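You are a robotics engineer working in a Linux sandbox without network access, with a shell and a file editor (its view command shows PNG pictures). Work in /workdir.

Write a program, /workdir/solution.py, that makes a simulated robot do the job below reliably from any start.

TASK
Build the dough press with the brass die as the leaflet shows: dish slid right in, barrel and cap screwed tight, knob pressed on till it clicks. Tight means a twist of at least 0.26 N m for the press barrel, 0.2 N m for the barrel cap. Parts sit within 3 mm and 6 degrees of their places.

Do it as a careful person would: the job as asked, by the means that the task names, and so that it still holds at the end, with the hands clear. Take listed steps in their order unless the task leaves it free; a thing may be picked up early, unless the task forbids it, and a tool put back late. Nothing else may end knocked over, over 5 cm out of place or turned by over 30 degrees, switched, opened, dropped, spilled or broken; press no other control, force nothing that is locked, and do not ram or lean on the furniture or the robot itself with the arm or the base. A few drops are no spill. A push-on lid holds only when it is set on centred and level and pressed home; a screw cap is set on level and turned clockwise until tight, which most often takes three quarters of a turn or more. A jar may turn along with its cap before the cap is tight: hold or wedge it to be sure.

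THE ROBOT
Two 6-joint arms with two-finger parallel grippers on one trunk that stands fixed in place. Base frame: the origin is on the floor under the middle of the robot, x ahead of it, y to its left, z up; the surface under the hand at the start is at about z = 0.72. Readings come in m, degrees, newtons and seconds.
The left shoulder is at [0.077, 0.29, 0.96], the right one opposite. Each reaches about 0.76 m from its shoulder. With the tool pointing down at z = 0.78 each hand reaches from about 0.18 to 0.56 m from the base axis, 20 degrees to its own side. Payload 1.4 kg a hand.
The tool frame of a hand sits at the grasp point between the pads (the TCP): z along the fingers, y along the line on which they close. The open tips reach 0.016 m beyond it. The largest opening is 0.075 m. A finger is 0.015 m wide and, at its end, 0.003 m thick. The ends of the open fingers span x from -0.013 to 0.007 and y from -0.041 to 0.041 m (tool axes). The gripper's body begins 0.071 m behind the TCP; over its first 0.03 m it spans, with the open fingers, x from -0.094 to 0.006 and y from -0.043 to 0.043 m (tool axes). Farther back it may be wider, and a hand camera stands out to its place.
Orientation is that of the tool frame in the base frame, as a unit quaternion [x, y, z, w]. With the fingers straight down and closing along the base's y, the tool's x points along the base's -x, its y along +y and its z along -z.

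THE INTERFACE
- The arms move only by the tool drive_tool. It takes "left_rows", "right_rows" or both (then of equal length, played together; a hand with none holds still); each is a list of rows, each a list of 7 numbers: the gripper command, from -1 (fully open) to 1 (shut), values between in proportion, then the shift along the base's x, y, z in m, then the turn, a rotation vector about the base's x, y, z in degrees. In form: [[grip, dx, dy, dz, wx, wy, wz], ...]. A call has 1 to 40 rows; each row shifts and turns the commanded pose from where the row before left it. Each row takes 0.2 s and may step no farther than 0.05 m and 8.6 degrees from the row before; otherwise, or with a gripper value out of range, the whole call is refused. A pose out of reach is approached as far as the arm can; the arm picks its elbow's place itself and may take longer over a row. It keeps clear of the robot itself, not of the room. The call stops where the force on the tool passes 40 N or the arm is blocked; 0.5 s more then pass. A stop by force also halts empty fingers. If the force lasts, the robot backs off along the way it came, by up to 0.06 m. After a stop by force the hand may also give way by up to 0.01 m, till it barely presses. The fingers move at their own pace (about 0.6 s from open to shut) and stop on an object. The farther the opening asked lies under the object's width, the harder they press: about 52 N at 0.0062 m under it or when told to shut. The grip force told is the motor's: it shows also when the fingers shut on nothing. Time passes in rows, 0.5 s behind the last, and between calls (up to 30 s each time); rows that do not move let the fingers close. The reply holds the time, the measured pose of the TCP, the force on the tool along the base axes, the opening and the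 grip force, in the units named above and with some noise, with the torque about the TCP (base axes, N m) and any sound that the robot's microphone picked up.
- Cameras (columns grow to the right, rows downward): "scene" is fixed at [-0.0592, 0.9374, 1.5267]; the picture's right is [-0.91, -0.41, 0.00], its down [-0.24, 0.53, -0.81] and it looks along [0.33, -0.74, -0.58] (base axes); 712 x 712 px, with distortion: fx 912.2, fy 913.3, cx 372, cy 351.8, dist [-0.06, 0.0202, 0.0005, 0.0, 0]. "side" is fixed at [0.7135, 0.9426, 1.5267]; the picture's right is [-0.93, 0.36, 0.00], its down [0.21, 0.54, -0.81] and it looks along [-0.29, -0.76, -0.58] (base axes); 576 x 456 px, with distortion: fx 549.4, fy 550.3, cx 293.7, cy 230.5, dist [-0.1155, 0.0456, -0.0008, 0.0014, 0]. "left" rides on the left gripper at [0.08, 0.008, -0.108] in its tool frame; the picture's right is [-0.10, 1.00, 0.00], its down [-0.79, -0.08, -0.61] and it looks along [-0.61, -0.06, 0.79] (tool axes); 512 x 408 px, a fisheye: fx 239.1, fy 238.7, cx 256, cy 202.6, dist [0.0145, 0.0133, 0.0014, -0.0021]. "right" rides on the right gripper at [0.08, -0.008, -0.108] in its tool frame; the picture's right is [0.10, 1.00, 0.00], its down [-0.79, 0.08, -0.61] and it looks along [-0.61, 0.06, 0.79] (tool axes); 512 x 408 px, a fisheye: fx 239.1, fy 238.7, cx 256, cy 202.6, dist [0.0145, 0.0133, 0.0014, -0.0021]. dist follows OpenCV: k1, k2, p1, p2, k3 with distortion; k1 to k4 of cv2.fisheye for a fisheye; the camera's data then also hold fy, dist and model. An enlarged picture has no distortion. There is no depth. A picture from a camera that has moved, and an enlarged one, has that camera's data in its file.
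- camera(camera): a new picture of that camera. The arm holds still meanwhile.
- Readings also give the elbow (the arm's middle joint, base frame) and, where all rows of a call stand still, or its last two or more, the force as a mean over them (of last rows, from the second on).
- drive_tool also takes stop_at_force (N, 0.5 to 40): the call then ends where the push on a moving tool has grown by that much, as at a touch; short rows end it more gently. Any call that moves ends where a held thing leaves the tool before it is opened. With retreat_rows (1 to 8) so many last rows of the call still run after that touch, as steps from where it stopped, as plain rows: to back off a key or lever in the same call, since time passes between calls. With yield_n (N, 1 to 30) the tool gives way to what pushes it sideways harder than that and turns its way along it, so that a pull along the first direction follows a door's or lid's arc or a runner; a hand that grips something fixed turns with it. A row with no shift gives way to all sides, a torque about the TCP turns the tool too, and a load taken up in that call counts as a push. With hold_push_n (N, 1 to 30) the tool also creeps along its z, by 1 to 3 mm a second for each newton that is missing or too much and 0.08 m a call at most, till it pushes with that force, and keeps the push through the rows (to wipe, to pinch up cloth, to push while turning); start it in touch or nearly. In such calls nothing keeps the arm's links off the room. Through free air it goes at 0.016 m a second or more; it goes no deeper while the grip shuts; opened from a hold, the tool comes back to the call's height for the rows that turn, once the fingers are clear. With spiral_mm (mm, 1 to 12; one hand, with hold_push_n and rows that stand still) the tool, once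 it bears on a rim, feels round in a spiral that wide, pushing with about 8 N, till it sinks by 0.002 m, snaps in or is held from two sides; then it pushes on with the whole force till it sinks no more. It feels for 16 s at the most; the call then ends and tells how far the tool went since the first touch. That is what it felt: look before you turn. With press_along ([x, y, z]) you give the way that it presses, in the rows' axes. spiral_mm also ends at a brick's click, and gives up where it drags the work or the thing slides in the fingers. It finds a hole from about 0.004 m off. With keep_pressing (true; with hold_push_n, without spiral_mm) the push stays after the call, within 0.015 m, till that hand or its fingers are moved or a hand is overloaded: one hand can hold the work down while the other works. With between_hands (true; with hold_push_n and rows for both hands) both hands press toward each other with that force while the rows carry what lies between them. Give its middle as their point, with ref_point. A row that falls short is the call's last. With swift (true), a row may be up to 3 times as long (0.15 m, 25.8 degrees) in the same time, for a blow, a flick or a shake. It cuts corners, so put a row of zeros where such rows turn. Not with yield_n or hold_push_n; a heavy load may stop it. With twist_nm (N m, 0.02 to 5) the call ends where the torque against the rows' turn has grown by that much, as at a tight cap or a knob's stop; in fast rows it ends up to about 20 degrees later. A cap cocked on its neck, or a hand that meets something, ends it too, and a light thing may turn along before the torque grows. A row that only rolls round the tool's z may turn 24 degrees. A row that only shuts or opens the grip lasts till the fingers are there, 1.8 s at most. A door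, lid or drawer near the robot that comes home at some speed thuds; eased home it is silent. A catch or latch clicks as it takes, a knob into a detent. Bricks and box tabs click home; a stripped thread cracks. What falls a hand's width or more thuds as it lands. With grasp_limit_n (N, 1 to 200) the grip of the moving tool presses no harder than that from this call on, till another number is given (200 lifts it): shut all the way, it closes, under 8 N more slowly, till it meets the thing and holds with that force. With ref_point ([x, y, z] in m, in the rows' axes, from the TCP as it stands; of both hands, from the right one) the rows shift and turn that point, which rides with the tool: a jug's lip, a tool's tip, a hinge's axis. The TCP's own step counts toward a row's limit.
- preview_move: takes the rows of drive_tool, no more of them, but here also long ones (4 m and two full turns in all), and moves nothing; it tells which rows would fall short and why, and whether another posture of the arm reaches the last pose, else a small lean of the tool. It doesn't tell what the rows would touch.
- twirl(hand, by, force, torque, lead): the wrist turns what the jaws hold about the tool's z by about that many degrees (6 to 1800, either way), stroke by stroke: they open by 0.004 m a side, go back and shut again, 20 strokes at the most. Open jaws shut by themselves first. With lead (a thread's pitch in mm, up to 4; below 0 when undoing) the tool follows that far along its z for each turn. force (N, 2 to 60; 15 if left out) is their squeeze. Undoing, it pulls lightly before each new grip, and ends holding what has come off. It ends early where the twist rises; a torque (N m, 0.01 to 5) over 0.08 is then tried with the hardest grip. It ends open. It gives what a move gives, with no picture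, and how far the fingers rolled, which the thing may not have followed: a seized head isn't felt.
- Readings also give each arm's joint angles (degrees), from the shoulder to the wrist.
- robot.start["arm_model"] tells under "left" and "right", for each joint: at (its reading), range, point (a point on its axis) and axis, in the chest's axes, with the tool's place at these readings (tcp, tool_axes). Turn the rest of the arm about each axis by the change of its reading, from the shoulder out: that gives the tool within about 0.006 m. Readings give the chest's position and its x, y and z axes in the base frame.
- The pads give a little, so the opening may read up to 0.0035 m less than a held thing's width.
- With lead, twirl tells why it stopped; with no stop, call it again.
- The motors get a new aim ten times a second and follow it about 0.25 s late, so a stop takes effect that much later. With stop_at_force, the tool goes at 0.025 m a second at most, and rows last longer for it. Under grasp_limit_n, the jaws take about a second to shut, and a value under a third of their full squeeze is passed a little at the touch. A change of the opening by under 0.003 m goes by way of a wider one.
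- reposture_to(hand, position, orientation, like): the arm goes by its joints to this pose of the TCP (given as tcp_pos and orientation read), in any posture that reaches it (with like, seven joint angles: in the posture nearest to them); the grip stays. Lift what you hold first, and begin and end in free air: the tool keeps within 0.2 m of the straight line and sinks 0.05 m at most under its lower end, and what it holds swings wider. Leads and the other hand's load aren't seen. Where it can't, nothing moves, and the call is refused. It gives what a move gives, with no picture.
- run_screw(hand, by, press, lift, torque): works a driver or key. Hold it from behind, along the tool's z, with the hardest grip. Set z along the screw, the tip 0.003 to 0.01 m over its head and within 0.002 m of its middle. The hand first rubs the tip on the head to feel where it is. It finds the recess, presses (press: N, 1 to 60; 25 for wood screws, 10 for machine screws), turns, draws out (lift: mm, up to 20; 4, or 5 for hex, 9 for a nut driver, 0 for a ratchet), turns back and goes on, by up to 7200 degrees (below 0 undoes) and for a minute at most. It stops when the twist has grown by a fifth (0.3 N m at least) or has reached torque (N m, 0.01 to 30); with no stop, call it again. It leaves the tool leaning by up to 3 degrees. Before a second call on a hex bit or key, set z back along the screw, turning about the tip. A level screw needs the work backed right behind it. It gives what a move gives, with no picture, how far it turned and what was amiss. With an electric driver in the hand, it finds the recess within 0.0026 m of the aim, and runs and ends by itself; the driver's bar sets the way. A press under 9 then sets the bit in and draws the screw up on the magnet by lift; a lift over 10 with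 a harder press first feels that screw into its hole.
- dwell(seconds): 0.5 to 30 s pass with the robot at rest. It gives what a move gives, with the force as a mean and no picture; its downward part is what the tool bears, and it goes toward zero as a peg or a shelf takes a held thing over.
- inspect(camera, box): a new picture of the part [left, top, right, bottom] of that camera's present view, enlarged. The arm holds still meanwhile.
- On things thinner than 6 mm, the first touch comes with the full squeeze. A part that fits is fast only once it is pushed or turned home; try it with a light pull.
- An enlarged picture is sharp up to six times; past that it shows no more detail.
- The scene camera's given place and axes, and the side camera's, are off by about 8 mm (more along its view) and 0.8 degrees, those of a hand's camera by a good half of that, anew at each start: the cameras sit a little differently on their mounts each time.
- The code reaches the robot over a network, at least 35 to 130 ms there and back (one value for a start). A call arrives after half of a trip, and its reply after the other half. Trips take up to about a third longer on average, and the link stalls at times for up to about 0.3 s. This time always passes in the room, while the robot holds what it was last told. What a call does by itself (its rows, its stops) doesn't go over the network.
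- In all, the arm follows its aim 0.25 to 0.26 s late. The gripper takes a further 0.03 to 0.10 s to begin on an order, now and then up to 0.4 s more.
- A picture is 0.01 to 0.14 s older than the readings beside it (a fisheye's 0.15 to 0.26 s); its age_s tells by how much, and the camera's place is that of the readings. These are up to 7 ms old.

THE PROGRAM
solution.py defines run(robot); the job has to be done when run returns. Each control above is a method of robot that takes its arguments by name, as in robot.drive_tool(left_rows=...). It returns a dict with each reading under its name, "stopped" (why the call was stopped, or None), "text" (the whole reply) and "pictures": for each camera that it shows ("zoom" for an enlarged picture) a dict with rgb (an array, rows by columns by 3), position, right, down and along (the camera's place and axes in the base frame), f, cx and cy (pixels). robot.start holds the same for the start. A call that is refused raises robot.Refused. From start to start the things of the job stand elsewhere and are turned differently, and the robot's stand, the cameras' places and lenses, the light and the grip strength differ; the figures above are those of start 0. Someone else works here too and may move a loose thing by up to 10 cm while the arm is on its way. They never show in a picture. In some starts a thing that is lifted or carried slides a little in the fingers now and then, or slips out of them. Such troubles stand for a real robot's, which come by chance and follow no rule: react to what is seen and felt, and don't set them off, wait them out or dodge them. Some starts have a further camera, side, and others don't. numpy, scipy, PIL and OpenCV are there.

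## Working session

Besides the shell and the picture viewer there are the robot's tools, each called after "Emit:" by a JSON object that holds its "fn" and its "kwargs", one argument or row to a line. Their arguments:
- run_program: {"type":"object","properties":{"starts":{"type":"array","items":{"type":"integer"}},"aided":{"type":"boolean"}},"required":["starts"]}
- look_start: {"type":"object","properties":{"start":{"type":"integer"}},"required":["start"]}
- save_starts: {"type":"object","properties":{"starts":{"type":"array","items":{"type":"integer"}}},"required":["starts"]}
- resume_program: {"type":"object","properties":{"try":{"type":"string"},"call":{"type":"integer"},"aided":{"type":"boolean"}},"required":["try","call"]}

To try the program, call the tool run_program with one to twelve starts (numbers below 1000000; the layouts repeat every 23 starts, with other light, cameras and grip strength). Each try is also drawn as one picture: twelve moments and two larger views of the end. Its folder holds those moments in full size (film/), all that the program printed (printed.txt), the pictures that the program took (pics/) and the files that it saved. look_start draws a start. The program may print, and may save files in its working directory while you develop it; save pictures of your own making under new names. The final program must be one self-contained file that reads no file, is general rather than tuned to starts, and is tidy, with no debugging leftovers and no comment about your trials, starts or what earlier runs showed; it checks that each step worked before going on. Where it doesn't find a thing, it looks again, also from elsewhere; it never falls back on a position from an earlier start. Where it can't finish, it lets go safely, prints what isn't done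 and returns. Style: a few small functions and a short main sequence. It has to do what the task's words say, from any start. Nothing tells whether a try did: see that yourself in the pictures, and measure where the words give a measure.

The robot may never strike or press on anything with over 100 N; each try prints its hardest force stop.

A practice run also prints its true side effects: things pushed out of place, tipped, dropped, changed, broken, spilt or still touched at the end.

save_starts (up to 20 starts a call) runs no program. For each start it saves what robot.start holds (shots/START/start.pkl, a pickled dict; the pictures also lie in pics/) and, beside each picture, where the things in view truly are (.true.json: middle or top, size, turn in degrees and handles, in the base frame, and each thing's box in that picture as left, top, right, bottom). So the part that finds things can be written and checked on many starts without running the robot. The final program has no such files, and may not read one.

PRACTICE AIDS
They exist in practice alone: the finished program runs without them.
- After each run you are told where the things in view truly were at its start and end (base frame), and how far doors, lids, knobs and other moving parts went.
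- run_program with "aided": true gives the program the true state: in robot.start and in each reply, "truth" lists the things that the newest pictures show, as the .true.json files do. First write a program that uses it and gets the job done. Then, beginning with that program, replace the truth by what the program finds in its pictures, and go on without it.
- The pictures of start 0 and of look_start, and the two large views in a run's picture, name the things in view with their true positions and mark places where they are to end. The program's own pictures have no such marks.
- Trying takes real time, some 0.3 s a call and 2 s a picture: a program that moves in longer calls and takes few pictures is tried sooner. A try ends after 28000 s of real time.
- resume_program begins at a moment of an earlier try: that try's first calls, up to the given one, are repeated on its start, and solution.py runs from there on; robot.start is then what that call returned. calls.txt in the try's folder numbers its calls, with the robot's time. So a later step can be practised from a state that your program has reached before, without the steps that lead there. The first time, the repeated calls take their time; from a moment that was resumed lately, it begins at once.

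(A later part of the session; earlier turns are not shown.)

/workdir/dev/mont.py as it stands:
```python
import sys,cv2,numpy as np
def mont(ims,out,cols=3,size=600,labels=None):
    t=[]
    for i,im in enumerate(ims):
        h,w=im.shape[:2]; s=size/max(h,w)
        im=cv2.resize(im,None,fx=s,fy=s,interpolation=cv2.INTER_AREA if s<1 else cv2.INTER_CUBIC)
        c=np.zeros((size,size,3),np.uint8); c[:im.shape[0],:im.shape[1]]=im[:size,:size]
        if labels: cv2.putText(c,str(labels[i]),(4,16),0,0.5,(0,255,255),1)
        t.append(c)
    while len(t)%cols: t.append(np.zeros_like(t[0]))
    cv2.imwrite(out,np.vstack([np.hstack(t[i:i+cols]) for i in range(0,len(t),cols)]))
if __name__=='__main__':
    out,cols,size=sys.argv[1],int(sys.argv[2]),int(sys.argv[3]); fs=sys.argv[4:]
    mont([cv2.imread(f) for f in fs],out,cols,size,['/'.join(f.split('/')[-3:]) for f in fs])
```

```bash
cd /workdir && cat src/5_bench.py src/6_find.py
```

```text
# ---------------------------------------------------------------- the bench: where things are, and ways round them

class Bench:
    def __init__(self, robot):
        self.arms = [Arm(robot, 'left'), Arm(robot, 'right')]
        self.places = {}    # name: pose, of all that is not yet part of the press
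        self.built = []
        self.floor = TABLE + 0.13   # the hands stay above this until the things have been found

    def stand(self):
        return self.places['stand']

    def on_axis(self, height):
        """The upright pose on the press's axis, so many millimetres over the table."""
        return self.stand() @ frame(NECK + UP * height * MM)

    def home(self, name):
        if name == 'dish':
            return self.stand() @ frame([0, RAILED, THINGS[name].seat * MM])
        return self.on_axis(THINGS[name].seat)

    def press(self, origin, shown):
        """The press as built so far, as one thing about that origin, with the outlines of the shown parts."""
        solids, edges = [], []
        for name in dict.fromkeys(['stand', *self.built, *shown]):
            shift = (inv(origin) @ self.home(name))[:3, 3] - NECK * (name == 'stand')
            solids += [part + np.r_[shift, 0, 0, 0, 0] for part in THINGS[name].solids]
            edges += [(points + shift, colour) for points, colour in THINGS[name].edges if name in shown]
        return Thing(solids, edges)

    def gaps(self, poses, balls, skip=()):
        """For each tool pose (rows) the balls' gap to the table, the shelf, the robot and each thing (columns)."""
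        points = np.array([apply(pose, balls[:, :3]) for pose in poses])
        edge = self.stand()[0, 3] + 0.14 if 'stand' in self.places else 0.47
        shelf = np.maximum(edge - points[..., 0], TABLE + 0.27 - points[..., 2])
        things = {**self.places, **{name: self.home(name) for name in self.built}}
        gaps = [points[..., 2] - self.floor + 0.012, shelf, distance(points, np.eye(4), ROBOT)]
        gaps += [distance(points, pose, THINGS[name].solids) for name, pose in things.items() if name not in skip]
        return (np.array(gaps) - balls[:, 3]).min(2).T

    def risk(self, arm, poses, balls, skip=()):
        """A cost that grows as the balls come near things, or the arm near its limits."""
        slack = min(arm.slack(pose) for pose in poses)
        if slack < 0:
            return 100 - 100 * slack
        gaps = self.gaps(poses, balls, skip).min(0)
        return np.sum(((0.012 - gaps).clip(0) / 0.008) ** 3) + (max(0.03 - slack, 0) / 0.02) ** 2

    def way(self, arm, goal):
        """The lowest path to the goal that keeps clear of everything."""
        start, balls, best = arm.pose(), arm.balls(), (np.inf, None)
        ends = self.gaps([start, goal], balls)
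        for height, back in product((0, 0.1, 0.14, 0.18, 0.22, 0.26, 0.3), (0, 0.06)):
            path = [start, raised(arm, start, height, back), raised(arm, goal, height, back), goal]
            poses = along(path, 0.02)
            spots = np.array([pose[:3, 3] for pose in poses])
            wanted = np.minimum(*(gaps + 0.25 * norm(spots - end[:3, 3], axis=1)[:, None]
                                  for gaps, end in zip(ends, (start, goal)))).clip(None, 0.025)
            short = max((wanted - self.gaps(poses, balls)).max(), -2 * min(arm.slack(pose) for pose in poses))
            best = min(best, (short, path[1:]), key=lambda entry: entry[0])
            if short < 0.002:
                break
        return best[1]

    def travel(self, arm, goal):
        stopped = arm.move(*self.way(arm, goal), pace=0.03)
        if arm.load:
            arm.check_grip()
        if stopped or norm(offset(arm.pose(), goal)[:3]) > 0.04:
            raise Trouble(f'the {arm.side} hand did not get to its goal')

    def park(self, arm):
        goal = frame([0.29, 1.3 * arm.base[1], TABLE + 0.25], tool(0, 15))
        if norm(offset(arm.pose(), goal)[:3]) > 0.04:
            self.travel(arm, goal)

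    def make_room(self, arm):
        self.park(self.arms[arm is self.arms[0]])

    def viewpoint(self, arm, target, swing, lean, away):
        """A safe tool pose, leaning about as asked, whose camera sees the target over the fingertips."""
        def pose(lean):
            rotation = tool(arm.bearing(target) + swing, lean)
            return frame(target[:3, 3] - rotation @ (away * unit(np.array([-0.3, 0, 1])) + arm.mount[:3, 3]), rotation)

        return pose(min(range(-10, 61, 5), key=lambda trial: ((trial - lean) / 20) ** 2
                        + self.risk(arm, [pose(trial)], hand_balls(OPEN))))


def raised(arm, pose, height, back):
    """The pose lifted to a height over the table, and drawn towards the shoulder till it is within reach."""
    inward = unit((arm.base - pose[:3, 3]) * [1, 1, 0])
    pose = shifted(pose, UP * max(TABLE + height - pose[2, 3], 0) + inward * back)
    for _ in range(8):
        if arm.slack(pose) > 0 or norm((pose[:3, 3] - arm.base)[:2]) < 0.3:
            break
        pose = shifted(pose, inward * 0.012)
    return pose


# ---------------------------------------------------------------- choosing grips

SLIDE = 0.035   # how far the dish is slid between the rails


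def gripping(name, place, yaw, lean):
    """The tool pose that grips a part standing at the place."""
    thing, rotation = THINGS[name], tool(yaw, lean)
    behind = spin(yaw)[:, 0] * (7 if thing.tip > 20 else 3.5) * MM
    return frame(place[:3, 3] + UP * thing.tip * MM - behind - rotation @ PAD, rotation)


def drawn_back(pose, length):
    return shifted(pose, unit(UP - pose[:3, 2]) * length)


def plan_round(bench, name):
    """The arm, its pose in the part's frame, and the turn between gripping and fitting a round part."""
    thing, place, plans = THINGS[name], bench.places[name], []
    both = np.vstack([hand_balls(open_for(name)), hand_balls(thing.width * MM)[:16]])
    narrow = hand_balls((thing.width + 8) * MM)
    for arm, lean in product(bench.arms, range(20, 61, 5)):
        def pick_cost(yaw):
            pose = gripping(name, place, yaw, lean)
            return bench.risk(arm, [drawn_back(pose, back) for back in (0, 0.025, 0.05)], both, [name])

        def fit_cost(yaw):
            poses = [gripping(name, bench.on_axis(height), yaw, lean) for height in (thing.seat, thing.rim + 30)]
            return bench.risk(arm, poses, narrow, [name])

        costs, yaws = zip(*(min((cost(arm.bearing(spot) + swing) + (swing / 70) ** 2, arm.bearing(spot) + swing)
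                                for swing in range(-80, 81, 10))
                            for cost, spot in ((pick_cost, place), (fit_cost, bench.stand()))))
        grasp = inv(place) @ gripping(name, place, yaws[0], lean)
        plans.append((sum(costs) + (lean / 30) ** 2, arm, grasp, yaws[1] - yaws[0]))
    return cheapest(plans, name)


def plan_dish(bench):
    """The arm, its pose in the dish's frame, and the dish's way from beside the stand to between the rails."""
    place, home, plans = bench.places['dish'], bench.home('dish'), []
    walls = [((side * 36.3, y), facing) for side in (-1, 1) for y in (-44, -30) for facing in (90, -90)]
    walls += [((x, -61.3), facing) for x in (-15, 0, 15) for facing in (0, 180)]
    for arm, ((x, y), facing), lean in product(bench.arms, walls, range(5, 46, 5)):
        grasp = gripping('dish', frame([x * MM, y * MM, 0]), facing, lean)
        slide = [home @ frame([0, -back, 0]) @ grasp for back in (0, SLIDE / 2, SLIDE)]
        cost = bench.risk(arm, slide, hand_balls(0.012), ['dish']) + ((lean - 20) / 30) ** 2
        if cost > 100:
            continue
        loaded = np.vstack([hand_balls(0.003), np.pad(apply(inv(grasp), skin('dish')), ((0, 0), (0, 1)))])
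        entries = [(side, -back, 0.022) for side, back in ((0, 0.095), (0.088, SLIDE), (-0.088, SLIDE))]
        entering, entry = min((bench.risk(arm, [home @ frame(spot) @ grasp for spot in (entry, (0, -SLIDE, 0.022))],
                                          loaded, ['dish']) + 3 * abs(entry[0]), entry) for entry in entries)
        for flip in (frame(), frame(rotation=spin(180))):
            poses = [drawn_back(place @ flip @ grasp, back) for back in (0, 0.05)]
            plans.append((cost + entering + bench.risk(arm, poses, hand_balls(0.025), ['dish']),
                          arm, flip @ grasp, (flip, entry)))
    return cheapest(plans, 'dish')


def plan_strokes(bench, arm, name):
    """The lean, and the widest run of yaws, in which the hand can go round a part on the press."""
    plans, balls, middle = [], hand_balls((THINGS[name].width + 16) * MM), arm.bearing(bench.stand())
    for lean in range(20, 61, 5):
        yaws = middle + np.arange(50, -51, -10)
        risks = [bench.risk(arm, [gripping(name, bench.home(name), yaw, lean)], balls, [name]) for yaw in yaws]
        plans += [(max(risks[first:last + 1]) + (lean / 30) ** 2 + 20 / (last - first), lean, yaws[first], yaws[last])
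                  for last in range(len(yaws)) for first in range(last - 1)]
    return cheapest(plans, name)


def cheapest(plans, name):
    cost, *plan = min(plans, key=lambda plan: plan[0], default=[np.inf])
    if cost > 60:
        raise Trouble(f'no hand can get at the {name}')
    return plan


# ---------------------------------------------------------------- finding things

FOUND = 0.45    # the share of its outlines at which a thing counts as seen where it is expected,
SURE = 0.55     # and where it is not
LOOK_ALIKE = ('knob', 'noodle die')
LOOKOUTS = [(0.47, 0.03), (0.45, 0.22), (0.44, -0.22), (0.55, 0.3), (0.52, -0.33), (0.36, 0.1), (0.36, -0.1),
            (0.58, 0.12), (0.56, -0.12), (0.36, 0.38), (0.36, -0.38)]


def doubt(level, upward, degrees, yaw=None):
    return [level * MM, level * MM, upward * MM, *np.radians([degrees, degrees, degrees if yaw is None else yaw])]


def bulk(name, pose):
    return apply(pose, skin(name))


def upright(pose):
    return frame(pose[:3, 3], spin(heading(pose[:3, 0])))


def candidates(view, name, middle):
    """The spots round the middle that best show the thing's colours, the best first."""
    span = np.arange(-0.27, 0.27, 0.003)
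    spots = middle + np.array(list(product(span, span, (0, 0.012) if name == 'gasket' else (0,))))
    scores = 1 - norm(spots - middle, axis=1)
    for points, colour in THINGS[name].patches:
        scores = scores * view.shows(spots[:, None] + points, colour)
        spots, scores = spots[scores > 0.06], scores[scores > 0.06]
    while len(spots):
        best = spots[scores.argmax()]
        yield best
        apart = norm(spots - best, axis=1) > 0.04
        spots, scores = spots[apart], scores[apart]


def standing(name):
    """The doubt about the pose of a thing that stands on the table."""
    return doubt(8, 2.5, 0.5, 8 if len(THINGS[name].yaws) > 1 else 0.1)


def locate(bench, arm, name):
    """Measures a loose thing afresh; forgets its place if it is no longer there."""
    place = bench.places.pop(name)
    pose, share = arm.look(bulk(name, place), 0.02).fit(THINGS[name], place, standing(name), 50)
    if share < FOUND:
        raise Trouble(f'the {name} is not where it was')
    bench.places[name] = upright(pose)


def rest_under(view, gasket):
    """The rest's pose: the turn in which its bars show the sharpest edges."""
    def sharpness(rest):
        bars = np.array([[(x, y, 12) for y in range(-30, 31, 2)] for x in (-17, -9, 9, 17)]) * MM
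        sides = [sample(view.rgb, view.project(apply(rest, bars + [x * MM, 0, 0]))) for x in (-0.9, 0.9)]
        return np.nan_to_num(norm(sides[0] - sides[1], axis=-1)).clip(0, 25).sum()

    return max((frame(gasket[:3, 3] - 0.012 * UP, spin(yaw)) for yaw in range(0, 180, 2)), key=sharpness)


def identify(view, name, spot, rough):
    """What stands at a likely spot: the share of it that is seen, its name and its pose."""
    fits = [(*view.fit(THINGS[other], frame(spot, spin(yaw)), doubt(25, 25, 3.5, 10) if rough else standing(other), 60),
             other) for other in (LOOK_ALIKE if name in LOOK_ALIKE else [name]) for yaw in THINGS[other].yaws]
    pose, share, name = max(fits, key=lambda fit: fit[1])
    return share, name, frame([*pose[:2, 3], spot[2]], spin(heading(pose[:3, 0])))


def survey(bench, arm, middle, names):
    """Looks at the table round the middle, and closely at whatever seems to be one of the named things."""
    bench.make_room(arm)
    arm.opening = 0.004
    bench.travel(arm, bench.viewpoint(arm, frame(middle), 0, 20, 0.4))
    whole = arm.look()
    for name in names:
        free = (spot for spot in candidates(whole, name, middle)
                if all(distance(spot + 0.005 * UP, pose, THINGS[other].solids) > 0.01
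                       for other, pose in bench.places.items() if other != 'rest'))
        for spot in islice(free, 2):
            if name in bench.places:
                break
            around = np.vstack([bulk(name, frame(spot, spin(yaw))) for yaw in THINGS[name].yaws])
            view = whole if name == 'leaflet' else arm.look(around, 0.02)
            share, found, pose = identify(view, name, spot, not arm.calibrated)
            if share > SURE and found not in bench.places:
                bench.places[found] = pose
                if found == 'gasket' and spot[2] > TABLE:
                    bench.places['rest'] = rest_under(view, pose)


def search(bench, needed, also=()):
    """Surveys from one lookout after another till the needed things are found."""
    for x, y in LOOKOUTS:
        missing = [name for name in needed if name not in bench.places]
        if not missing:
            return
        survey(bench, bench.arms[y < 0], np.array([x, y, TABLE]), [*missing, *also])
    if any(name not in bench.places for name in needed):
        raise Trouble(f'not all of these were found: {", ".join(missing)}')


# ---------------------------------------------------------------- calibration

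def solve_errors(bench, stand_sights, finger_sights):
    """Finds both arms' errors, and the stand's place, that explain all sights; returns the worst miss."""
    first, lift = bench.stand(), frame(UP * 0.06)
    tips = np.array([PAD + [0, side * OPEN / 2, 0] for side in (-1, 1)])

    def unpack(values):
        errors = USUAL_ERRORS + values[3:].reshape(2, -1) * ERROR_SPREAD
        return dict(zip(bench.arms, errors)), nudged(first, np.r_[values[:2] * 0.1, 0, 0, 0, values[2]])

    def misses(values):
        errors, stand = unpack(values)
        rows = [offset(arm.actual(read, errors[arm]) @ arm.eye(errors[arm]) @ seen @ lift, stand @ lift)
                / doubt(1, 1, 0.3) for arm, read, seen in stand_sights]
        rows += [(apply(arm.eye(errors[arm]) @ seen, tips) - tips).ravel() / (0.4 * MM) for arm, seen in finger_sights]
        return np.concatenate([*rows, values])

    result = least_squares(misses, np.zeros(3 + 2 * len(USUAL_ERRORS)), method='lm', max_nfev=150)
    errors, bench.places['stand'] = unpack(result.x)
    for arm in bench.arms:
        arm.errors = errors[arm]
    return abs(result.fun).max()


def calibrate(bench):
    """Has each hand look at the stand from several sides, and at its own fingertips."""
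    stand_sights, finger_sights, worst = [], [], np.inf
    views = (0, 12, 0.34), (40, 25, 0.33), (0, 40, 0.35), (-40, 25, 0.32), (0, 10, 0.28), (20, 20, 0.38), (-20, 30, 0.38)
    for arm in bench.arms:
        bench.make_room(arm)
        arm.opening = OPEN
        for swing, lean, away in views:
            bench.travel(arm, bench.viewpoint(arm, bench.on_axis(30), swing, lean, away))
            if sum(sight[0] is arm for sight in finger_sights) < 2:
                tips = fingertips(float(arm.sense('finger_gap')))
                view = arm.look(apply(arm.pose(), np.vstack([points for points, _ in tips.edges])), 0.012, fingers=True)
                pose, share = view.fit(tips, arm.pose(), doubt(5, 5, 0.5), 50)
                if share > FOUND:
                    finger_sights.append((arm, inv(view.pose) @ pose))
            view = arm.look(bulk('stand', bench.stand()), 0.02)
            pose, share = view.fit(THINGS['stand'], bench.stand(), doubt(20, 20, 3.5, 6), 80)
            if share > FOUND:
                stand_sights.append((arm, arm.read(), inv(view.pose) @ pose))
                worst = solve_errors(bench, stand_sights, finger_sights)
            if sum(sight[0] is arm for sight in stand_sights) == 5:
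                break
        else:
            worst = np.inf
        if worst > 4:
            del bench.places['stand']
            raise Trouble(f'the {arm.side} arm could not be calibrated')
        arm.calibrated = True
```

```bash
cd /workdir && cat src/7_steps.py dev/dbg.py dev/e6.py
```

```text
# ---------------------------------------------------------------- the steps

def pick(bench, arm, name, grasp):
    """Grips a part with the tool at grasp in the part's frame, and lifts it."""
    planned = bench.places[name]
    bench.make_room(arm)
    arm.opening = open_for(name)
    bench.travel(arm, drawn_back(planned @ grasp, 0.05))
    for back in (0.015, 0):
        locate(bench, arm, name)
        if norm(offset(bench.places[name], planned)[:3]) > 0.015:
            raise Trouble(f'the {name} has been moved')
        goal = drawn_back(bench.places[name] @ grasp, back)
        arm.move(goal, pace=0.008)
        arm.settle(goal)
    bench.taken_from = bench.places.pop(name)
    arm.grip(name, inv(arm.pose()) @ bench.taken_from)
    arm.move(shifted(arm.pose(), UP * 0.025), pace=0.008)
    arm.check_grip()


def let_go(arm):
    arm.spread(arm.opening + 0.014)
    arm.move(drawn_back(arm.pose(), 0.015), drawn_back(arm.pose(), 0.05), pace=0.008)


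def see_press(bench, view, height, doubts):
    """Corrects the stand's place from a view of the press at about that height."""
    origin = bench.on_axis(height)
    pose, share = view.fit(bench.press(origin, ['stand', *bench.built]), origin, doubts)
    if share < FOUND - 0.15:
        raise Trouble('the press is not where it was')
    bench.places['stand'] = upright(pose) @ inv(origin) @ bench.stand()


def line_up(bench, arm, height, doubts):
    """Measures the held part, and the press under it, in one picture."""
    name, held = arm.load, arm.held()
    lower_end = skin(name)[skin(name)[:, 2] < 0.03]
    view = arm.look(np.vstack([apply(held, lower_end), apply(bench.on_axis(height), lathe((30, 0)))]), 0.006)
    pose, share = view.fit(THINGS[name], held, doubt(4, 4, 4, 4 if name == 'dish' else 0.1))
    if share < FOUND:
        raise Trouble(f'the {name} does not sit in the fingers as it should')
    arm.hold = inv(arm.pose()) @ pose
    for part in THINGS[name].solids:
        view.cover(apply(pose, surface(part)))
    see_press(bench, view, height, doubts)


def over(bench, arm, height, by=0):
    """The tool pose that holds the part upright on the press's axis, turned by so many degrees."""
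    rotation = spin(by) @ arm.held()[:3, :3]
    return frame(bench.on_axis(height)[:3, 3], turn(np.cross(rotation[:, 2], UP)) @ rotation) @ inv(arm.hold)


def held_height(bench, arm):
    return (arm.held()[2, 3] - bench.stand()[2, 3]) / MM


def put_on(bench, arm, by):
    """Sets the held part on the press, feeling for its place if it does not go down at once."""
    name, thing = arm.load, THINGS[arm.load]
    sight = {'cap': 184, 'knob': 188}.get(name, thing.rim)
    bench.travel(arm, over(bench, arm, thing.rim + 30, by))
    line_up(bench, arm, sight, doubt(6, 3, 0.4, 4))
    for _ in range(3):
        arm.move(over(bench, arm, thing.rim + 5))
        arm.settle(over(bench, arm, thing.rim + 5))
        line_up(bench, arm, sight, doubt(1, 1, 0.4, 2))
        arm.settle(over(bench, arm, thing.rim + 4), 0.5 * MM)
        for height in sorted({thing.rim - 8, sight + 4, thing.rest + 4, thing.rest}, reverse=True):
            if thing.rest <= height < thing.rim:
                arm.move(over(bench, arm, height), pace=0.004)
                if held_height(bench, arm) > height + 4:
                    break
        arm.push(4)
        if held_height(bench, arm) > thing.rest + 2:
            arm.push(8, spiral_mm=4)
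        arm.check_grip()
        if held_height(bench, arm) < thing.rest + 2:
            return
    raise Trouble(f'the {name} does not go into its place')


def slide_dish(bench, arm, flip, entry):
    arm.hold = arm.hold @ flip

    def carrying(*spot):
        return bench.home('dish') @ frame(spot) @ inv(arm.hold)

    bench.travel(arm, carrying(*entry))
    line_up(bench, arm, 12, doubt(6, 3, 0.4, 4))
    arm.move(carrying(0, -SLIDE, 0.022))
    arm.settle(carrying(0, -SLIDE, 0.014))
    line_up(bench, arm, 12, doubt(2, 2, 0.4, 2))
    arm.settle(carrying(0, -SLIDE, 0.012), 0.5 * MM)
    arm.move(carrying(0, -SLIDE, 0), pace=0.004)
    if held_height(bench, arm) > 16:
        raise Trouble('the dish does not go between the rails')
    arm.move(carrying(0, 0.004, 0), pace=0.004)
    arm.settle(carrying(0, 0.002, 0), tries=1)
    arm.check_grip()


def stroke(arm, axis, degrees, **options):
    """Turns the hand clockwise round an upright axis."""
    start = arm.pose()
    turns = np.linspace(0, -degrees, int(np.ceil(degrees / 5)) + 1)
    return arm.follow([swung(start, axis, spin(angle)) for angle in turns], **options)


def is_tight(arm, axis, running):
    """Goes on by a few degrees at a time; tells whether the twist grows to well over what is asked."""
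    for _ in range(6):
        if arm.sense('wrist_torque')[2] - running > 0.5:
            return True
        stroke(arm, axis, 2.5)
    return False


def screw(bench, arm, name):
    """Turns the held part clockwise, stroke by stroke, till it is tight."""
    thing, (lean, first, last) = THINGS[name], plan_strokes(bench, arm, name)
    hold, height = arm.hold, thing.rest
    for _ in range(1600 // int(first - last)):
        axis, left = bench.on_axis(0)[:3, 3], (heading(-arm.pose()[:3, 0]) - last + 180) % 360 - 180
        if left > 5 and stroke(arm, axis, left, twist_nm=0.25) and is_tight(arm, axis, 0):
            return
        height = max(height - max(left, 0) / 180, thing.seat)
        arm.spread((thing.width + 16) * MM)
        poses = [gripping(name, bench.on_axis(height), yaw, lean) for yaw in np.linspace(last, first, 7)]
        arm.move(*poses)
        arm.settle(poses[-1], tries=2)
        arm.grip(name, inv(arm.pose()) @ bench.on_axis(height))
    raise Trouble(f'the {name} does not come tight')


def press_knob(bench, arm):
    for force in (10, 15, 20, 25, 30):
        arm.push(force, 8)
        if 'click' in arm.state['text']:
            return
    raise Trouble('the knob does not click')


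def check_home(bench, arm, name):
    """Looks whether a part that has been let go sits in its place."""
    home = bench.home(name)
    view = arm.look(bulk(name, home), 0.012)
    pose, share = view.fit(bench.press(home, [name]), home, doubt(2, 2, 2, 2 if name == 'dish' else 0.1), 20)
    miss = offset(pose, home)
    if share < FOUND or norm(miss[:3]) > 2.5 * MM or np.degrees(norm(miss[3:])) > 4:
        raise Trouble(f'the {name} does not sit in its place')


def fit_part(bench, name):
    search(bench, ['stand', name])
    arm, grasp, plan = plan_dish(bench) if name == 'dish' else plan_round(bench, name)
    pick(bench, arm, name, grasp)
    if name == 'dish':
        slide_dish(bench, arm, *plan)
    else:
        put_on(bench, arm, plan)
    if name in ('barrel', 'cap'):
        screw(bench, arm, name)
    if name == 'knob':
        press_knob(bench, arm)
    let_go(arm)
    check_home(bench, arm, name)
    bench.built.append(name)


def prepare(bench):
    search(bench, ['stand'])
    calibrate(bench)
    search(bench, PARTS, ['noodle die', 'leaflet'])
    bench.floor = TABLE




# ======== debugging wrapper (development only)
import pickle, sys, time, traceback
np.set_printoptions(precision=2, suppress=True, linewidth=220)
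LOG = open('log.txt', 'w'); REC = []; TRUTH = {}; COUNT = [0]; CLOCK = [0]
NAMES={'press stand':'stand','catch dish':'dish','stick die':'die','noodle die':'noodle die','press gasket':'gasket','gasket rest':'rest','press barrel':'barrel','press plunger':'plunger','barrel cap':'cap','palm knob':'knob','leaflet':'leaflet'}
def log(*a): print(*a, file=LOG, flush=True)
def mmdeg(v): return np.r_[v[:3]*1e3, np.degrees(v[3:])]
def true_places():
    out={}
    for n,t in TRUTH.items():
        T=frame([*t['centre'][:2],t['foot_top_z'][0]],spin(t['yaw'])); out[n]=T@frame([0,-.0965,0],spin(90)) if n=='leaflet' else T
    return out
def note_truth(r):
    for t in r.get('truth') or []:
        if t['name'] in NAMES: TRUTH[NAMES[t['name']]]=dict(t,call=COUNT[0])
def say_truth(*names):
    for n in names:
        t=TRUTH.get(n)
        if t: log('   TRUE',n,t['centre'],'yaw',t['yaw'],'tilt',t['tilt'],t['foot_top_z'],'@',t['call'],{k:v for k,v in t.items() if k not in('name','centre','yaw','tilt','foot_top_z','call','box','size')})
class Spy:
    def __init__(s,robot): s._r=robot; s.start=robot.start; s.Refused=robot.Refused; note_truth(robot.start)
    def __getattr__(s,name):
        def call(**k):
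            r=getattr(s._r,name)(**k); COUNT[0]+=1; note_truth(r)
            if 'time' in r:
                CLOCK[0]=r['time']
                h=k.get('hand') or ('left' if 'left_rows' in k else 'right'); rows=k.get(h+'_rows',[])
                extra=[l for l in r['text'].split('\n') if not l.startswith(('left_','right_','time','chest','truth','left joints','right joints')) and l.strip()]
                log(f"#{COUNT[0]} {r['time']} {h[0]} n{len(rows)}",{a:(np.round(b,3).tolist() if not isinstance(b,str) else b) for a,b in k.items() if 'rows' not in a} or '','p',np.round(np.array(r[h+'_tcp_pos'])*1e3,1).tolist(),'F',r[h+'_contact_force'],'T',r[h+'_wrist_torque'],'gap %.1f'%(r[h+'_finger_gap']*1e3),r[h+'_grasp_force'],'STOP '+str(r['stopped']) if r['stopped'] else '',' '.join(extra)[:400])
            return r
        return call
_init=View.__init__
def _spy_init(s,picture,pose,wood):
    _init(s,picture,pose,wood); s.rec=dict(pic={k:v for k,v in picture.items() if k!='rgb'},jpg=cv2.imencode('.png',picture['rgb'])[1],pose=pose,wood=wood,call=COUNT[0],fits=[],truth={k:dict(v) for k,v in TRUTH.items()},tag=TAG[0]); REC.append(s.rec)
View.__init__=_spy_init
TAG=['']
def tag(t): TAG[0]=t; log('==',t)
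_fit=View.fit
def _spy_fit(s,thing,guess,doubt,*a,**k):
    out=_fit(s,thing,guess,doubt,*a,**k); name=next((n for n,t in THINGS.items() if t is thing),'other')
    s.rec['fits'].append(dict(name=name,thing=(thing.solids,thing.edges),guess=guess,doubt=doubt,out=out,args=a,clear=np.packbits(s.clear>0)))
    tp=true_places().get(name); e=''
    if tp is not None and 'stand' in BENCH[0].places: e='err '+str(((out[0]-tp)[:3,3]-(BENCH[0].stand()-true_places()['stand'])[:3,3]).round(4)*1e3)
    log(f'   pic {len(REC)-1} fit {name} share {out[1]:.2f} moved',mmdeg(offset(out[0],guess)).round(1),'at',(out[0][:3,3]*1e3).round(1),e); return out
View.fit=_spy_fit
BENCH=[None]
_binit=Bench.__init__
def _spy_binit(s,r): _binit(s,r); BENCH[0]=s
Bench.__init__=_spy_binit
def _wrap(n):
    f=globals().get(n)
    if f is None: return
    def g(*a,**k):
        what=[x for x in a if isinstance(x,(str,list,tuple)) and len(str(x))<30]; old=TAG[0]; tag(n+' '+' '.join(map(str,what)) if what else n)
        try:
            r=f(*a,**k)
            if n.startswith('plan_'): log('   ->',[x.side if isinstance(x,Arm) else (x if not isinstance(x,np.ndarray) else 'lean %.0f yaw %.0f'%(np.degrees(np.arccos(-x[2,2])),heading(-x[:3,0]))) for x in r][:3] if n!='plan_dish' else (r[0].side,r[1][:3,3],r[2][1]))
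            if n in('put_on','slide_dish','screw','press_knob','check_home'): say_truth(*[x for x in ('stand',BENCH[0].arms[0].load or BENCH[0].arms[1].load or a[-1]) if isinstance(x,str)])
            return r
        except Trouble as t:
            if not getattr(t,'said',0): log('TROUBLE',t); t.said=1
            raise
        finally: TAG[0]=old
    globals()[n]=g
for _n in 'search calibrate pick put_on slide_dish screw press_knob check_home plan_round plan_dish plan_strokes let_go recover set_down'.split(): _wrap(_n)
_hh=held_height
def held_height(b,a):
    h=_hh(b,a); log('   height %.1f lateral'%h,((a.held()[:2,3]-b.on_axis(0)[:2,3])*1e3).round(1)); return h
_cheap=cheapest
def cheapest(plans,name):
    log('   cost',name,round(min([p[0] for p in plans]+[999]),1)); return _cheap(plans,name)
_solve=solve_errors
def solve_errors(*a):
    w=_solve(*a); log('   worst %.1f'%w); return w
def checkpoint(bench,name):
    pickle.dump(dict(arms=[{k:v for k,v in vars(a).items() if k not in('robot','state')} for a in bench.arms],bench={k:v for k,v in vars(bench).items() if k!='arms'},count=COUNT[0],truth=TRUTH),open(f'state_{name}.pkl','wb')); log('CHECKPOINT',name,'call',COUNT[0])
def restore(robot,path):
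    D=pickle.load(open(path,'rb')); bench=Bench.__new__(Bench); vars(bench).update(D['bench']); bench.arms=[]; COUNT[0]=D['count']; TRUTH.update(D['truth'])
    for d in D['arms']:
        a=Arm.__new__(Arm); vars(a).update(d); a.robot=robot; a.state=robot.start; bench.arms.append(a)
    BENCH[0]=bench
    return bench
def finish():
    pickle.dump(REC,open('rec.pkl','wb')); log('END calls',COUNT[0],'cpu',round(time.process_time()))
def guarded(f):
    def run(robot):
        try: f(Spy(robot))
        except Exception:
            log(traceback.format_exc()); print(traceback.format_exc()[-300:])
        finish()
    return run
RESUME=None
@guarded
def run(robot):
    if RESUME: bench=restore(robot,RESUME)
    else:
        bench=Bench(robot); prepare(bench); T=true_places()
        for n,p in bench.places.items():
            if n in T: log('found',n,mmdeg(offset(p,bench.stand()@inv(T['stand'])@T[n]))[[0,1,2,5]].round(1))
        checkpoint(bench,'prep')
    for name in PARTS[len(bench.built):]:
        fit_part(bench,name); checkpoint(bench,name)
    for a in bench.arms: bench.park(a)
```

```bash
cd /workdir && cat dev/dims2.py dev/load.py dev/show.py dev/sq.py; cat dev/t.py | head -60; ls runs; ls runs/014_start0 | head -30
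```

```text
# joint fit of a thing's dimensions over several views
exec(open('/workdir/dev/load.py').read())
RECS={}
def rec(run,i):
    if run not in RECS: RECS[run]=load_rec(run)
    return RECS[run][i]
def truepose(r,name):
    t=r['truth'][name]; return frame([*t['centre'][:2],t['foot_top_z'][0]],spin(t['yaw']))
def dims(name,views,model,d0,tiltdoubt=0.5,bands=(6,5,4,3,3,2),w=0.5):
    keys=list(d0); d0=np.array([d0[k] for k in keys],float); dd=d0.copy(); M=lambda x:model(**dict(zip(keys,x)))
    V=[v for v,_ in views]; G=[g for _,g in views]; D=np.array(doubt(6,6,tiltdoubt,1))
    Ts=[v.fit(M(d0),g,D,60)[0] for v,g in views]; X=np.zeros((len(V),6))
    for W in bands:
        obs=[]; th=M(dd)
        for j,v in enumerate(V):
            T=nudged(Ts[j],X[j])
            for m,(P,c) in enumerate(th.edges):
                q,u,n=v.outline(P,T,th.solids)
                if not len(q): continue
                k=np.linalg.norm(q[:,None]-P[None],axis=2).argmin(1); mk,s=v.find_edges(c,u,n,W); ok=s>.08
                obs.append((j,m,k[ok],(q-P[k])[ok],n[ok],mk[ok]))
        def res(z):
            Mm=M(z[:len(dd)]).edges; x=z[len(dd):].reshape(-1,6); TT=[nudged(Ts[j],x[j]) for j in range(len(V))]
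            return np.concatenate([((V[j].project(apply(TT[j],Mm[m][0][k]+o))-u)*n).sum(1) for j,m,k,o,n,u in obs]+[(z[:len(dd)]-d0)*w]+[offset(T,g)/D for T,g in zip(TT,G)])
        s=least_squares(res,np.r_[dd,X.ravel()],loss='cauchy',f_scale=W/5,x_scale=np.r_[np.ones(len(dd)),np.tile([1e-3]*3+[.01]*3,len(V))],max_nfev=8); dd=s.x[:len(dd)]; X=s.x[len(dd):].reshape(-1,6)
    print(name,np.median(abs(s.fun)).round(2),dict(zip(keys,dd.round(2).tolist())))
    ims=[]
    for j,v in enumerate(V):
        T,sh=v.fit(M(dd),G[j],D,60); e=T[:3,3]-G[j][:3,3]; al=unit(T[:3,3]-v.pose[:3,3])
        print('  share %.2f depth err %.1f of %.0f'%(sh,e@al*1e3,norm(T[:3,3]-v.pose[:3,3])*1e3),mmdeg(offset(T,G[j]))[:5]); ims.append(draw(v,M(dd),T))
    return ims
def vs(name,run,*idx): return [(view_of(rec(run,i)),truepose(rec(run,i),name)) for i in idx]
import pickle,sys,glob,os
sys.path.insert(0,'/workdir/dev')
from mont import mont
for _f in sorted(glob.glob('/workdir/src/[1-9]_*.py')): exec(compile(open(_f).read(),_f,'exec'))
np.set_printoptions(precision=2,suppress=True,linewidth=200)
def fake(k):
    class R: start=pickle.load(open(f'/workdir/shots/{k}/start.pkl','rb'))
    return R
def draw(view,thing,T,im=None):
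    im=view.lens['rgb'][...,::-1].copy() if im is None else im
    for c,_,u,n in view.outlines(thing,T,6):
        m,s=view.find_edges(c,u,n,3); ok=(abs(((m-u)*n).sum(1))<1)&(s>.06)
        for p,o in zip(u,ok):
            if np.abs(p).max()<5000: cv2.circle(im,(int(round(p[0]*16)),int(round(p[1]*16))),14,(0,255,0) if o else (255,0,255),-1,cv2.LINE_AA,4)
    return im
def load_rec(run):
    return pickle.load(open((glob.glob(f'/workdir/runs/{run}/rec.pkl')+glob.glob(f'/workdir/runs/{run}*/rec.pkl'))[0],'rb'))
def view_of(r): return View(dict(r['pic'],rgb=cv2.imdecode(r['jpg'],1)),r['pose'],r['wood'])
def mmdeg(v): return np.r_[v[:3]*1e3, np.degrees(v[3:])]
NAMES={'press stand':'stand','catch dish':'dish','stick die':'die','noodle die':'noodle die','press gasket':'gasket','gasket rest':'rest','press barrel':'barrel','press plunger':'plunger','barrel cap':'cap','palm knob':'knob','leaflet':'leaflet'}
def true_places(items):
    out={}
    for t in items:
        if t['name'] in NAMES:
            T=frame([*t['centre'][:2],t['foot_top_z'][0]],spin(t['yaw']))
            out[NAMES[t['name']]]=T@frame([0,-.0965,0],spin(90)) if t['name']=='leaflet' else T
    return out
def layout(k):
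    import json
    items=[]
    for f in glob.glob(f'/workdir/shots/{k}/pics/*.true.json'): items+=json.load(open(f))['things']
    return true_places(items)
ORDER=['dish','die','gasket','barrel','plunger','cap','knob']
# show.py run out cols size [raw] indices/tags
exec(open('/workdir/dev/load.py').read())
R=load_rec(sys.argv[1]); out,cols,size=sys.argv[2],int(sys.argv[3]),int(sys.argv[4]); sel=sys.argv[5:]; ims=[];lab=[]
for i,r in enumerate(R):
    if str(i) in sel or r['tag'] in sel or any('-' in s and s[0].isdigit() and int(s.split('-')[0])<=i<=int(s.split('-')[1]) for s in sel):
        v=view_of(r); im=v.lens['rgb'][...,::-1].copy()
        if 'raw' not in sel:
            for f in r['fits']:
                v.clear=np.unpackbits(f['clear'])[:v.clear.size].reshape(v.clear.shape).astype(np.float32); draw(v,Thing(*f['thing']),f['out'][0],im)
        ims.append(im); lab.append(f"{i} #{r['call']} {r['tag']} "+' '.join(f"{f['name'][:3]} {f['out'][1]:.2f}" for f in r['fits']))
mont(ims,out,cols,size,lab)
import sys,re
# squeeze a log: sq.py log [from-tag-or-line [max lines]] ; plain drive lines are dropped unless -v
a=sys.argv[1:]; verbose='-v' in a; a=[x for x in a if x!='-v']
out=[]
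for l in open(a[0] if a[0].endswith('txt') else f'/workdir/runs/{a[0]}/log.txt'):
    l=l.rstrip()
    m=re.match(r'\s+TRUE (\w+) \[(.*?)\] yaw (\S+) tilt (\S+) \[(.*?)\]',l)
    if m: out[-1]+=f" |{m[1][:3]} {[round(float(x)*1e3) for x in m[2].split(',')]} y{float(m[3]):.0f} t{m[4]}".replace(', ',','); continue
    if l.startswith('#'):
        if not verbose and not re.search('STOP|heard|push|spiral|reach',l): continue
        l=re.sub(r' p \[.*?(\S+)\]',r' z\1',l).replace(', ',',').replace("'",'').replace(',press_along: [0,0,-1]','')[:230]
    l=re.sub(r'(?<=\S) +',' ',l).replace('[ ','[').replace(' ]',']').replace(' fit ',' ').replace(' share ',' '); l=re.sub(r' at \[.*?\]','',l).strip()
    if l.startswith(('height','cost','->','worst')) and out: out[-1]+='; '+l
    else: out.append(l)
i=next((k for k,l in enumerate(out) if len(a)>1 and a[1] in l),0)
print('\n'.join(out[i:i+(int(a[2]) if len(a)>2 else 150)]))
exec(open('/workdir/dev/load.py').read())
import time,json
for k in (0,1,4,12,17,21):
    R=load_rec(f'013_start{k}'); L=pickle.load(open(f'/workdir/runs/013_start{k}/places.pkl','rb'))
    if 'leaflet' in L: L['leaflet']=L['leaflet']@frame(rotation=spin(90))
    for r in R:
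        if r['tag']=='zoom dish' or (r['tag'].startswith('search') and r['fits']):
            v=view_of(r); f=r['fits'][0]; v.clear=np.unpackbits(f['clear'])[:v.clear.size].reshape(v.clear.shape).astype(np.float32); n=f['name']; t=time.time()
            sh,_,p=identify(v,n,f['guess'][:3,3]+[.004,-.004,0],n=='stand'); print('     id',n,'%.2f'%sh,mmdeg(offset(p,L[n]))[[0,1,5]].round(0),end='')
        if not r['tag'].startswith('whole'): continue
        x,y=map(float,r['tag'].split()[1:]); v=view_of(r); v.clear=np.unpackbits(r['clear'])[:v.clear.size].reshape(v.clear.shape).astype(np.float32); out=[]
        if abs(y)>0.25: continue
        for n in THINGS:
            if not THINGS[n].patches or n not in L or abs(L[n][:2,3]-[x,y]).max()>0.25: continue
            c=list(islice(candidates(v,n,np.array([x,y,TABLE])),3)); d=[norm((p-L[n][:3,3]))*1e3 for p in c]
            if not(d and d[0]<15): out.append(f"{n[:3]}:"+'/'.join('%.0f'%x for x in d))
            if n=='leaflet' and c:
                sh,_,p=identify(v,n,c[0],False); out.append('L%.2f'%sh+str(mmdeg(offset(p,L[n]))[[0,1,5]].round(0)))
        print('\n',k,y,' '.join(out),flush=True,end='')
003_start4
004_start4
005_start0
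006_start0
007_start0
007_start1
007_start2
007_start3
007_start4
007_start9
008_start4
009_start0
010_start0
011_start0
012_start0
013_start0
013_start1
013_start12
013_start17
013_start21
013_start4
014_start0
calls.txt
film
film.png
log.txt
pics
printed.txt
rec.pkl
solution.py
state_barrel.pkl
state_die.pkl
state_dish.pkl
state_gasket.pkl
state_prep.pkl
```

```bash
cd /workdir && python3 dev/sq.py 014_start0 "pick plunger" 70; ls shots | head -40; cat shots/0/pics/000_scene.true.json | head -c 3500
```

```text
== pick plunger
pic 59 plunger 0.86 moved [-1.1 3.1 -2.2 -0.6 0.1 0.] err [2.4 -0.6 -5.2]
pic 60 plunger 0.87 moved [0.4 -0.3 0.9 -0.7 0. -0.] err [2.7 -0.8 -4.2]
== put_on
pic 61 plunger 0.85 moved [-1. -1.8 0.2 -0.9 0.3 -0.] err [1.5 -1.7 -0.6]
pic 61 other 0.73 moved [1.5 -0.5 -3.2 0.1 -0.1 -1.]
pic 62 plunger 0.85 moved [-0.2 0.2 0.1 0.1 0.1 -0.] err [0.5 -0. 3.]
pic 62 other 0.75 moved [-0.3 0.4 0.3 0.1 -0. -0.1]; height 170.3 lateral [-0.2 -0.4]; height 102.3 lateral [-0.3 0.1]
#279 465.6 r n5 {hold_push_n: 4} z932.3 F [0.9,0.0,4.2] T [-0.26,0.21,-0.02] gap 10.7 52.3; height 96.3 lateral [-0.4 0.1]
#280 482.6 r n5 {hold_push_n: 8,spiral_mm: 4} z929.0 F [-4.2,-4.9,10.1] T [-0.18,0.28,0.05] gap 10.7 52.1 the right tool went since the first touch: [-0.0001,0.0002,-0.0014]; height 95.6 lateral [9.2 11.1]
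pic 63 plunger 0.42 moved [-1.6 -4.9 9.7 1.2 -3.4 -0.] err [-4.7 -9.8 12.4]
TROUBLE the plunger does not sit in the fingers as it should
Traceback (most recent call last):
File "solution.py", line 1137, in run
try: f(Spy(robot))
~^^^^^^^^^^^^
File "solution.py", line 1152, in run
fit_part(bench,name); checkpoint(bench,name)
~~~~~~~~^^^^^^^^^^^^
File "solution.py", line 1032, in fit_part
put_on(bench, arm, plan)
~~~~~~^^^^^^^^^^^^^^^^^^
File "solution.py", line 1106, in g
r=f(*a,**k)
File "solution.py", line 938, in put_on
line_up(bench, arm, sight, doubt(1, 1, 0.4, 2))
~~~~~~~^^^^^^^^^^^^^^^^^^^^^^^^^^^^^^^^^^^^^^^^
File "solution.py", line 912, in line_up
raise Trouble(f'the {name} does not sit in the fingers as it should')
<run_path>.Trouble: the plunger does not sit in the fingers as it should

END calls 286 cpu 23
0
1
10
11
12
13
14
15
16
17
18
19
2
20
21
22
3
4
5
6
7
8
9
{"time_s": 0.0, "things": [{"name": "press stand", "centre": [0.41, 0.062, 0.762], "size": [0.12, 0.16, 0.085], "yaw": -89.0, "tilt": 0, "foot_top_z": [0.72, 0.805], "box": [271, 343, 394, 442]}, {"name": "catch dish", "centre": [0.378, -0.179, 0.729], "size": [0.075, 0.125, 0.018], "yaw": -71.0, "tilt": 0, "foot_top_z": [0.72, 0.738], "box": [373, 297, 455, 335]}, {"name": "stick die", "centre": [0.332, 0.186, 0.726], "size": [0.04, 0.04, 0.012], "yaw": -84.0, "tilt": 0, "foot_top_z": [0.72, 0.732], "box": [323, 460, 356, 487]}, {"name": "press gasket", "centre": [0.314, 0.278, 0.734], "size": [0.05, 0.05, 0.004], "yaw": -88.0, "tilt": 0, "foot_top_z": [0.732, 0.736], "box": [297, 507, 340, 540]}, {"name": "press plunger", "centre": [0.485, -0.315, 0.787], "size": [0.04, 0.04, 0.135], "yaw": 14.0, "tilt": 0, "foot_top_z": [0.72, 0.855], "box": [383, 194, 398, 272]}, {"name": "press barrel", "centre":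 [0.429, 0.187, 0.774], "size": [0.058, 0.058, 0.108], "yaw": 23.0, "tilt": 0, "foot_top_z": [0.72, 0.828], "box": [246, 380, 294, 473]}, {"name": "barrel cap", "centre": [0.339, -0.072, 0.728], "size": [0.055, 0.055, 0.017], "yaw": 1.0, "tilt": 0, "foot_top_z": [0.72, 0.737], "box": [393, 345, 431, 375]}, {"name": "palm knob", "centre": [0.447, 0.324, 0.732], "size": [0.042, 0.042, 0.024], "yaw": 130.0, "tilt": 0, "foot_top_z": [0.72, 0.744], "box": [184, 501, 219, 534]}, {"name": "gasket rest", "centre": [0.314, 0.278, 0.726], "size": [0.034, 0.062, 0.012], "yaw": -88.0, "tilt": 0, "foot_top_z": [0.72, 0.732], "box": [289, 508, 349, 548]}, {"name": "blue tray left inner wall", "centre": [0.42, -0.388, 0.721], "handles": [[0.42, -0.373, 0.721]], "moves": "turns", "axis": [1.0, 0.0, 0.0], "pivot": [0.42, -0.412, 0.721], "now": 0.0, "shut_open": [90.0, 0.0], "box": [400, 240, 474, 267]}, {"name": "noodle die", "centre": [0.34, 0.345, 0.726], "size": [0.04, 0.04, 0.012], "yaw": -90.0, "tilt": 0, "foot_top_z": [0.72, 0.732], "box": [254, 545, 290, 578]}, {"name": "blue tray left wall top", "centre": [0.42, -0.415, 0.721], "moves": "turns", "axis": [1.0, 0.0, 0.0], "pivot": [0.42, -0.419, 0.721], "now": 0.0, "shut_open": [90.0, 0.0], "box": [409, 239, 473, 254]}, {"name": "blue tray left front ear", "centre": [0.331, -0.441, 0.721], "handles": [[0.335, -0.416, 0.721]], "moves": "turns", "axis": [1.0, 0.0, 0.0], "pivot": [0.329, -0.47, 0.721], "now": 0.0, "shut_open": [90.0, 0.0]}, {"name": "blue tray left outer wall", "centre": [0.42, -0.443, 0.721], "moves": "turns", "axis": [1.0, 0.0, 0.0], "pivot": [0.42, -0.467, 0.721], "now": 0.0, "shut_open": [90.0, 0.0], "box": [408, 227, 473, 252]}, {"name": "leaflet", "centre": [0.659, 0.001, 0.853], "size": [0.42, 0.193, 0.265], "yaw":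 -99.0, "tilt": 0, "foot_top_z": [0.72, 0.985], "box": [51, 132, 330, 439]}, {"name": "egg", "centre": [0.707, -0.103, 1.076], "size": [0.043, 0.043, 0.057], "yaw": 17.0, "tilt": 94, "foot_top_z": [1.046, 1.106], "box": [167, 70, 198, 104]}]}
```

```bash
cd /workdir && python3 dev/show.py 014_start0 /tmp/a.png 3 600 39-44
```

```text
(no output)
```

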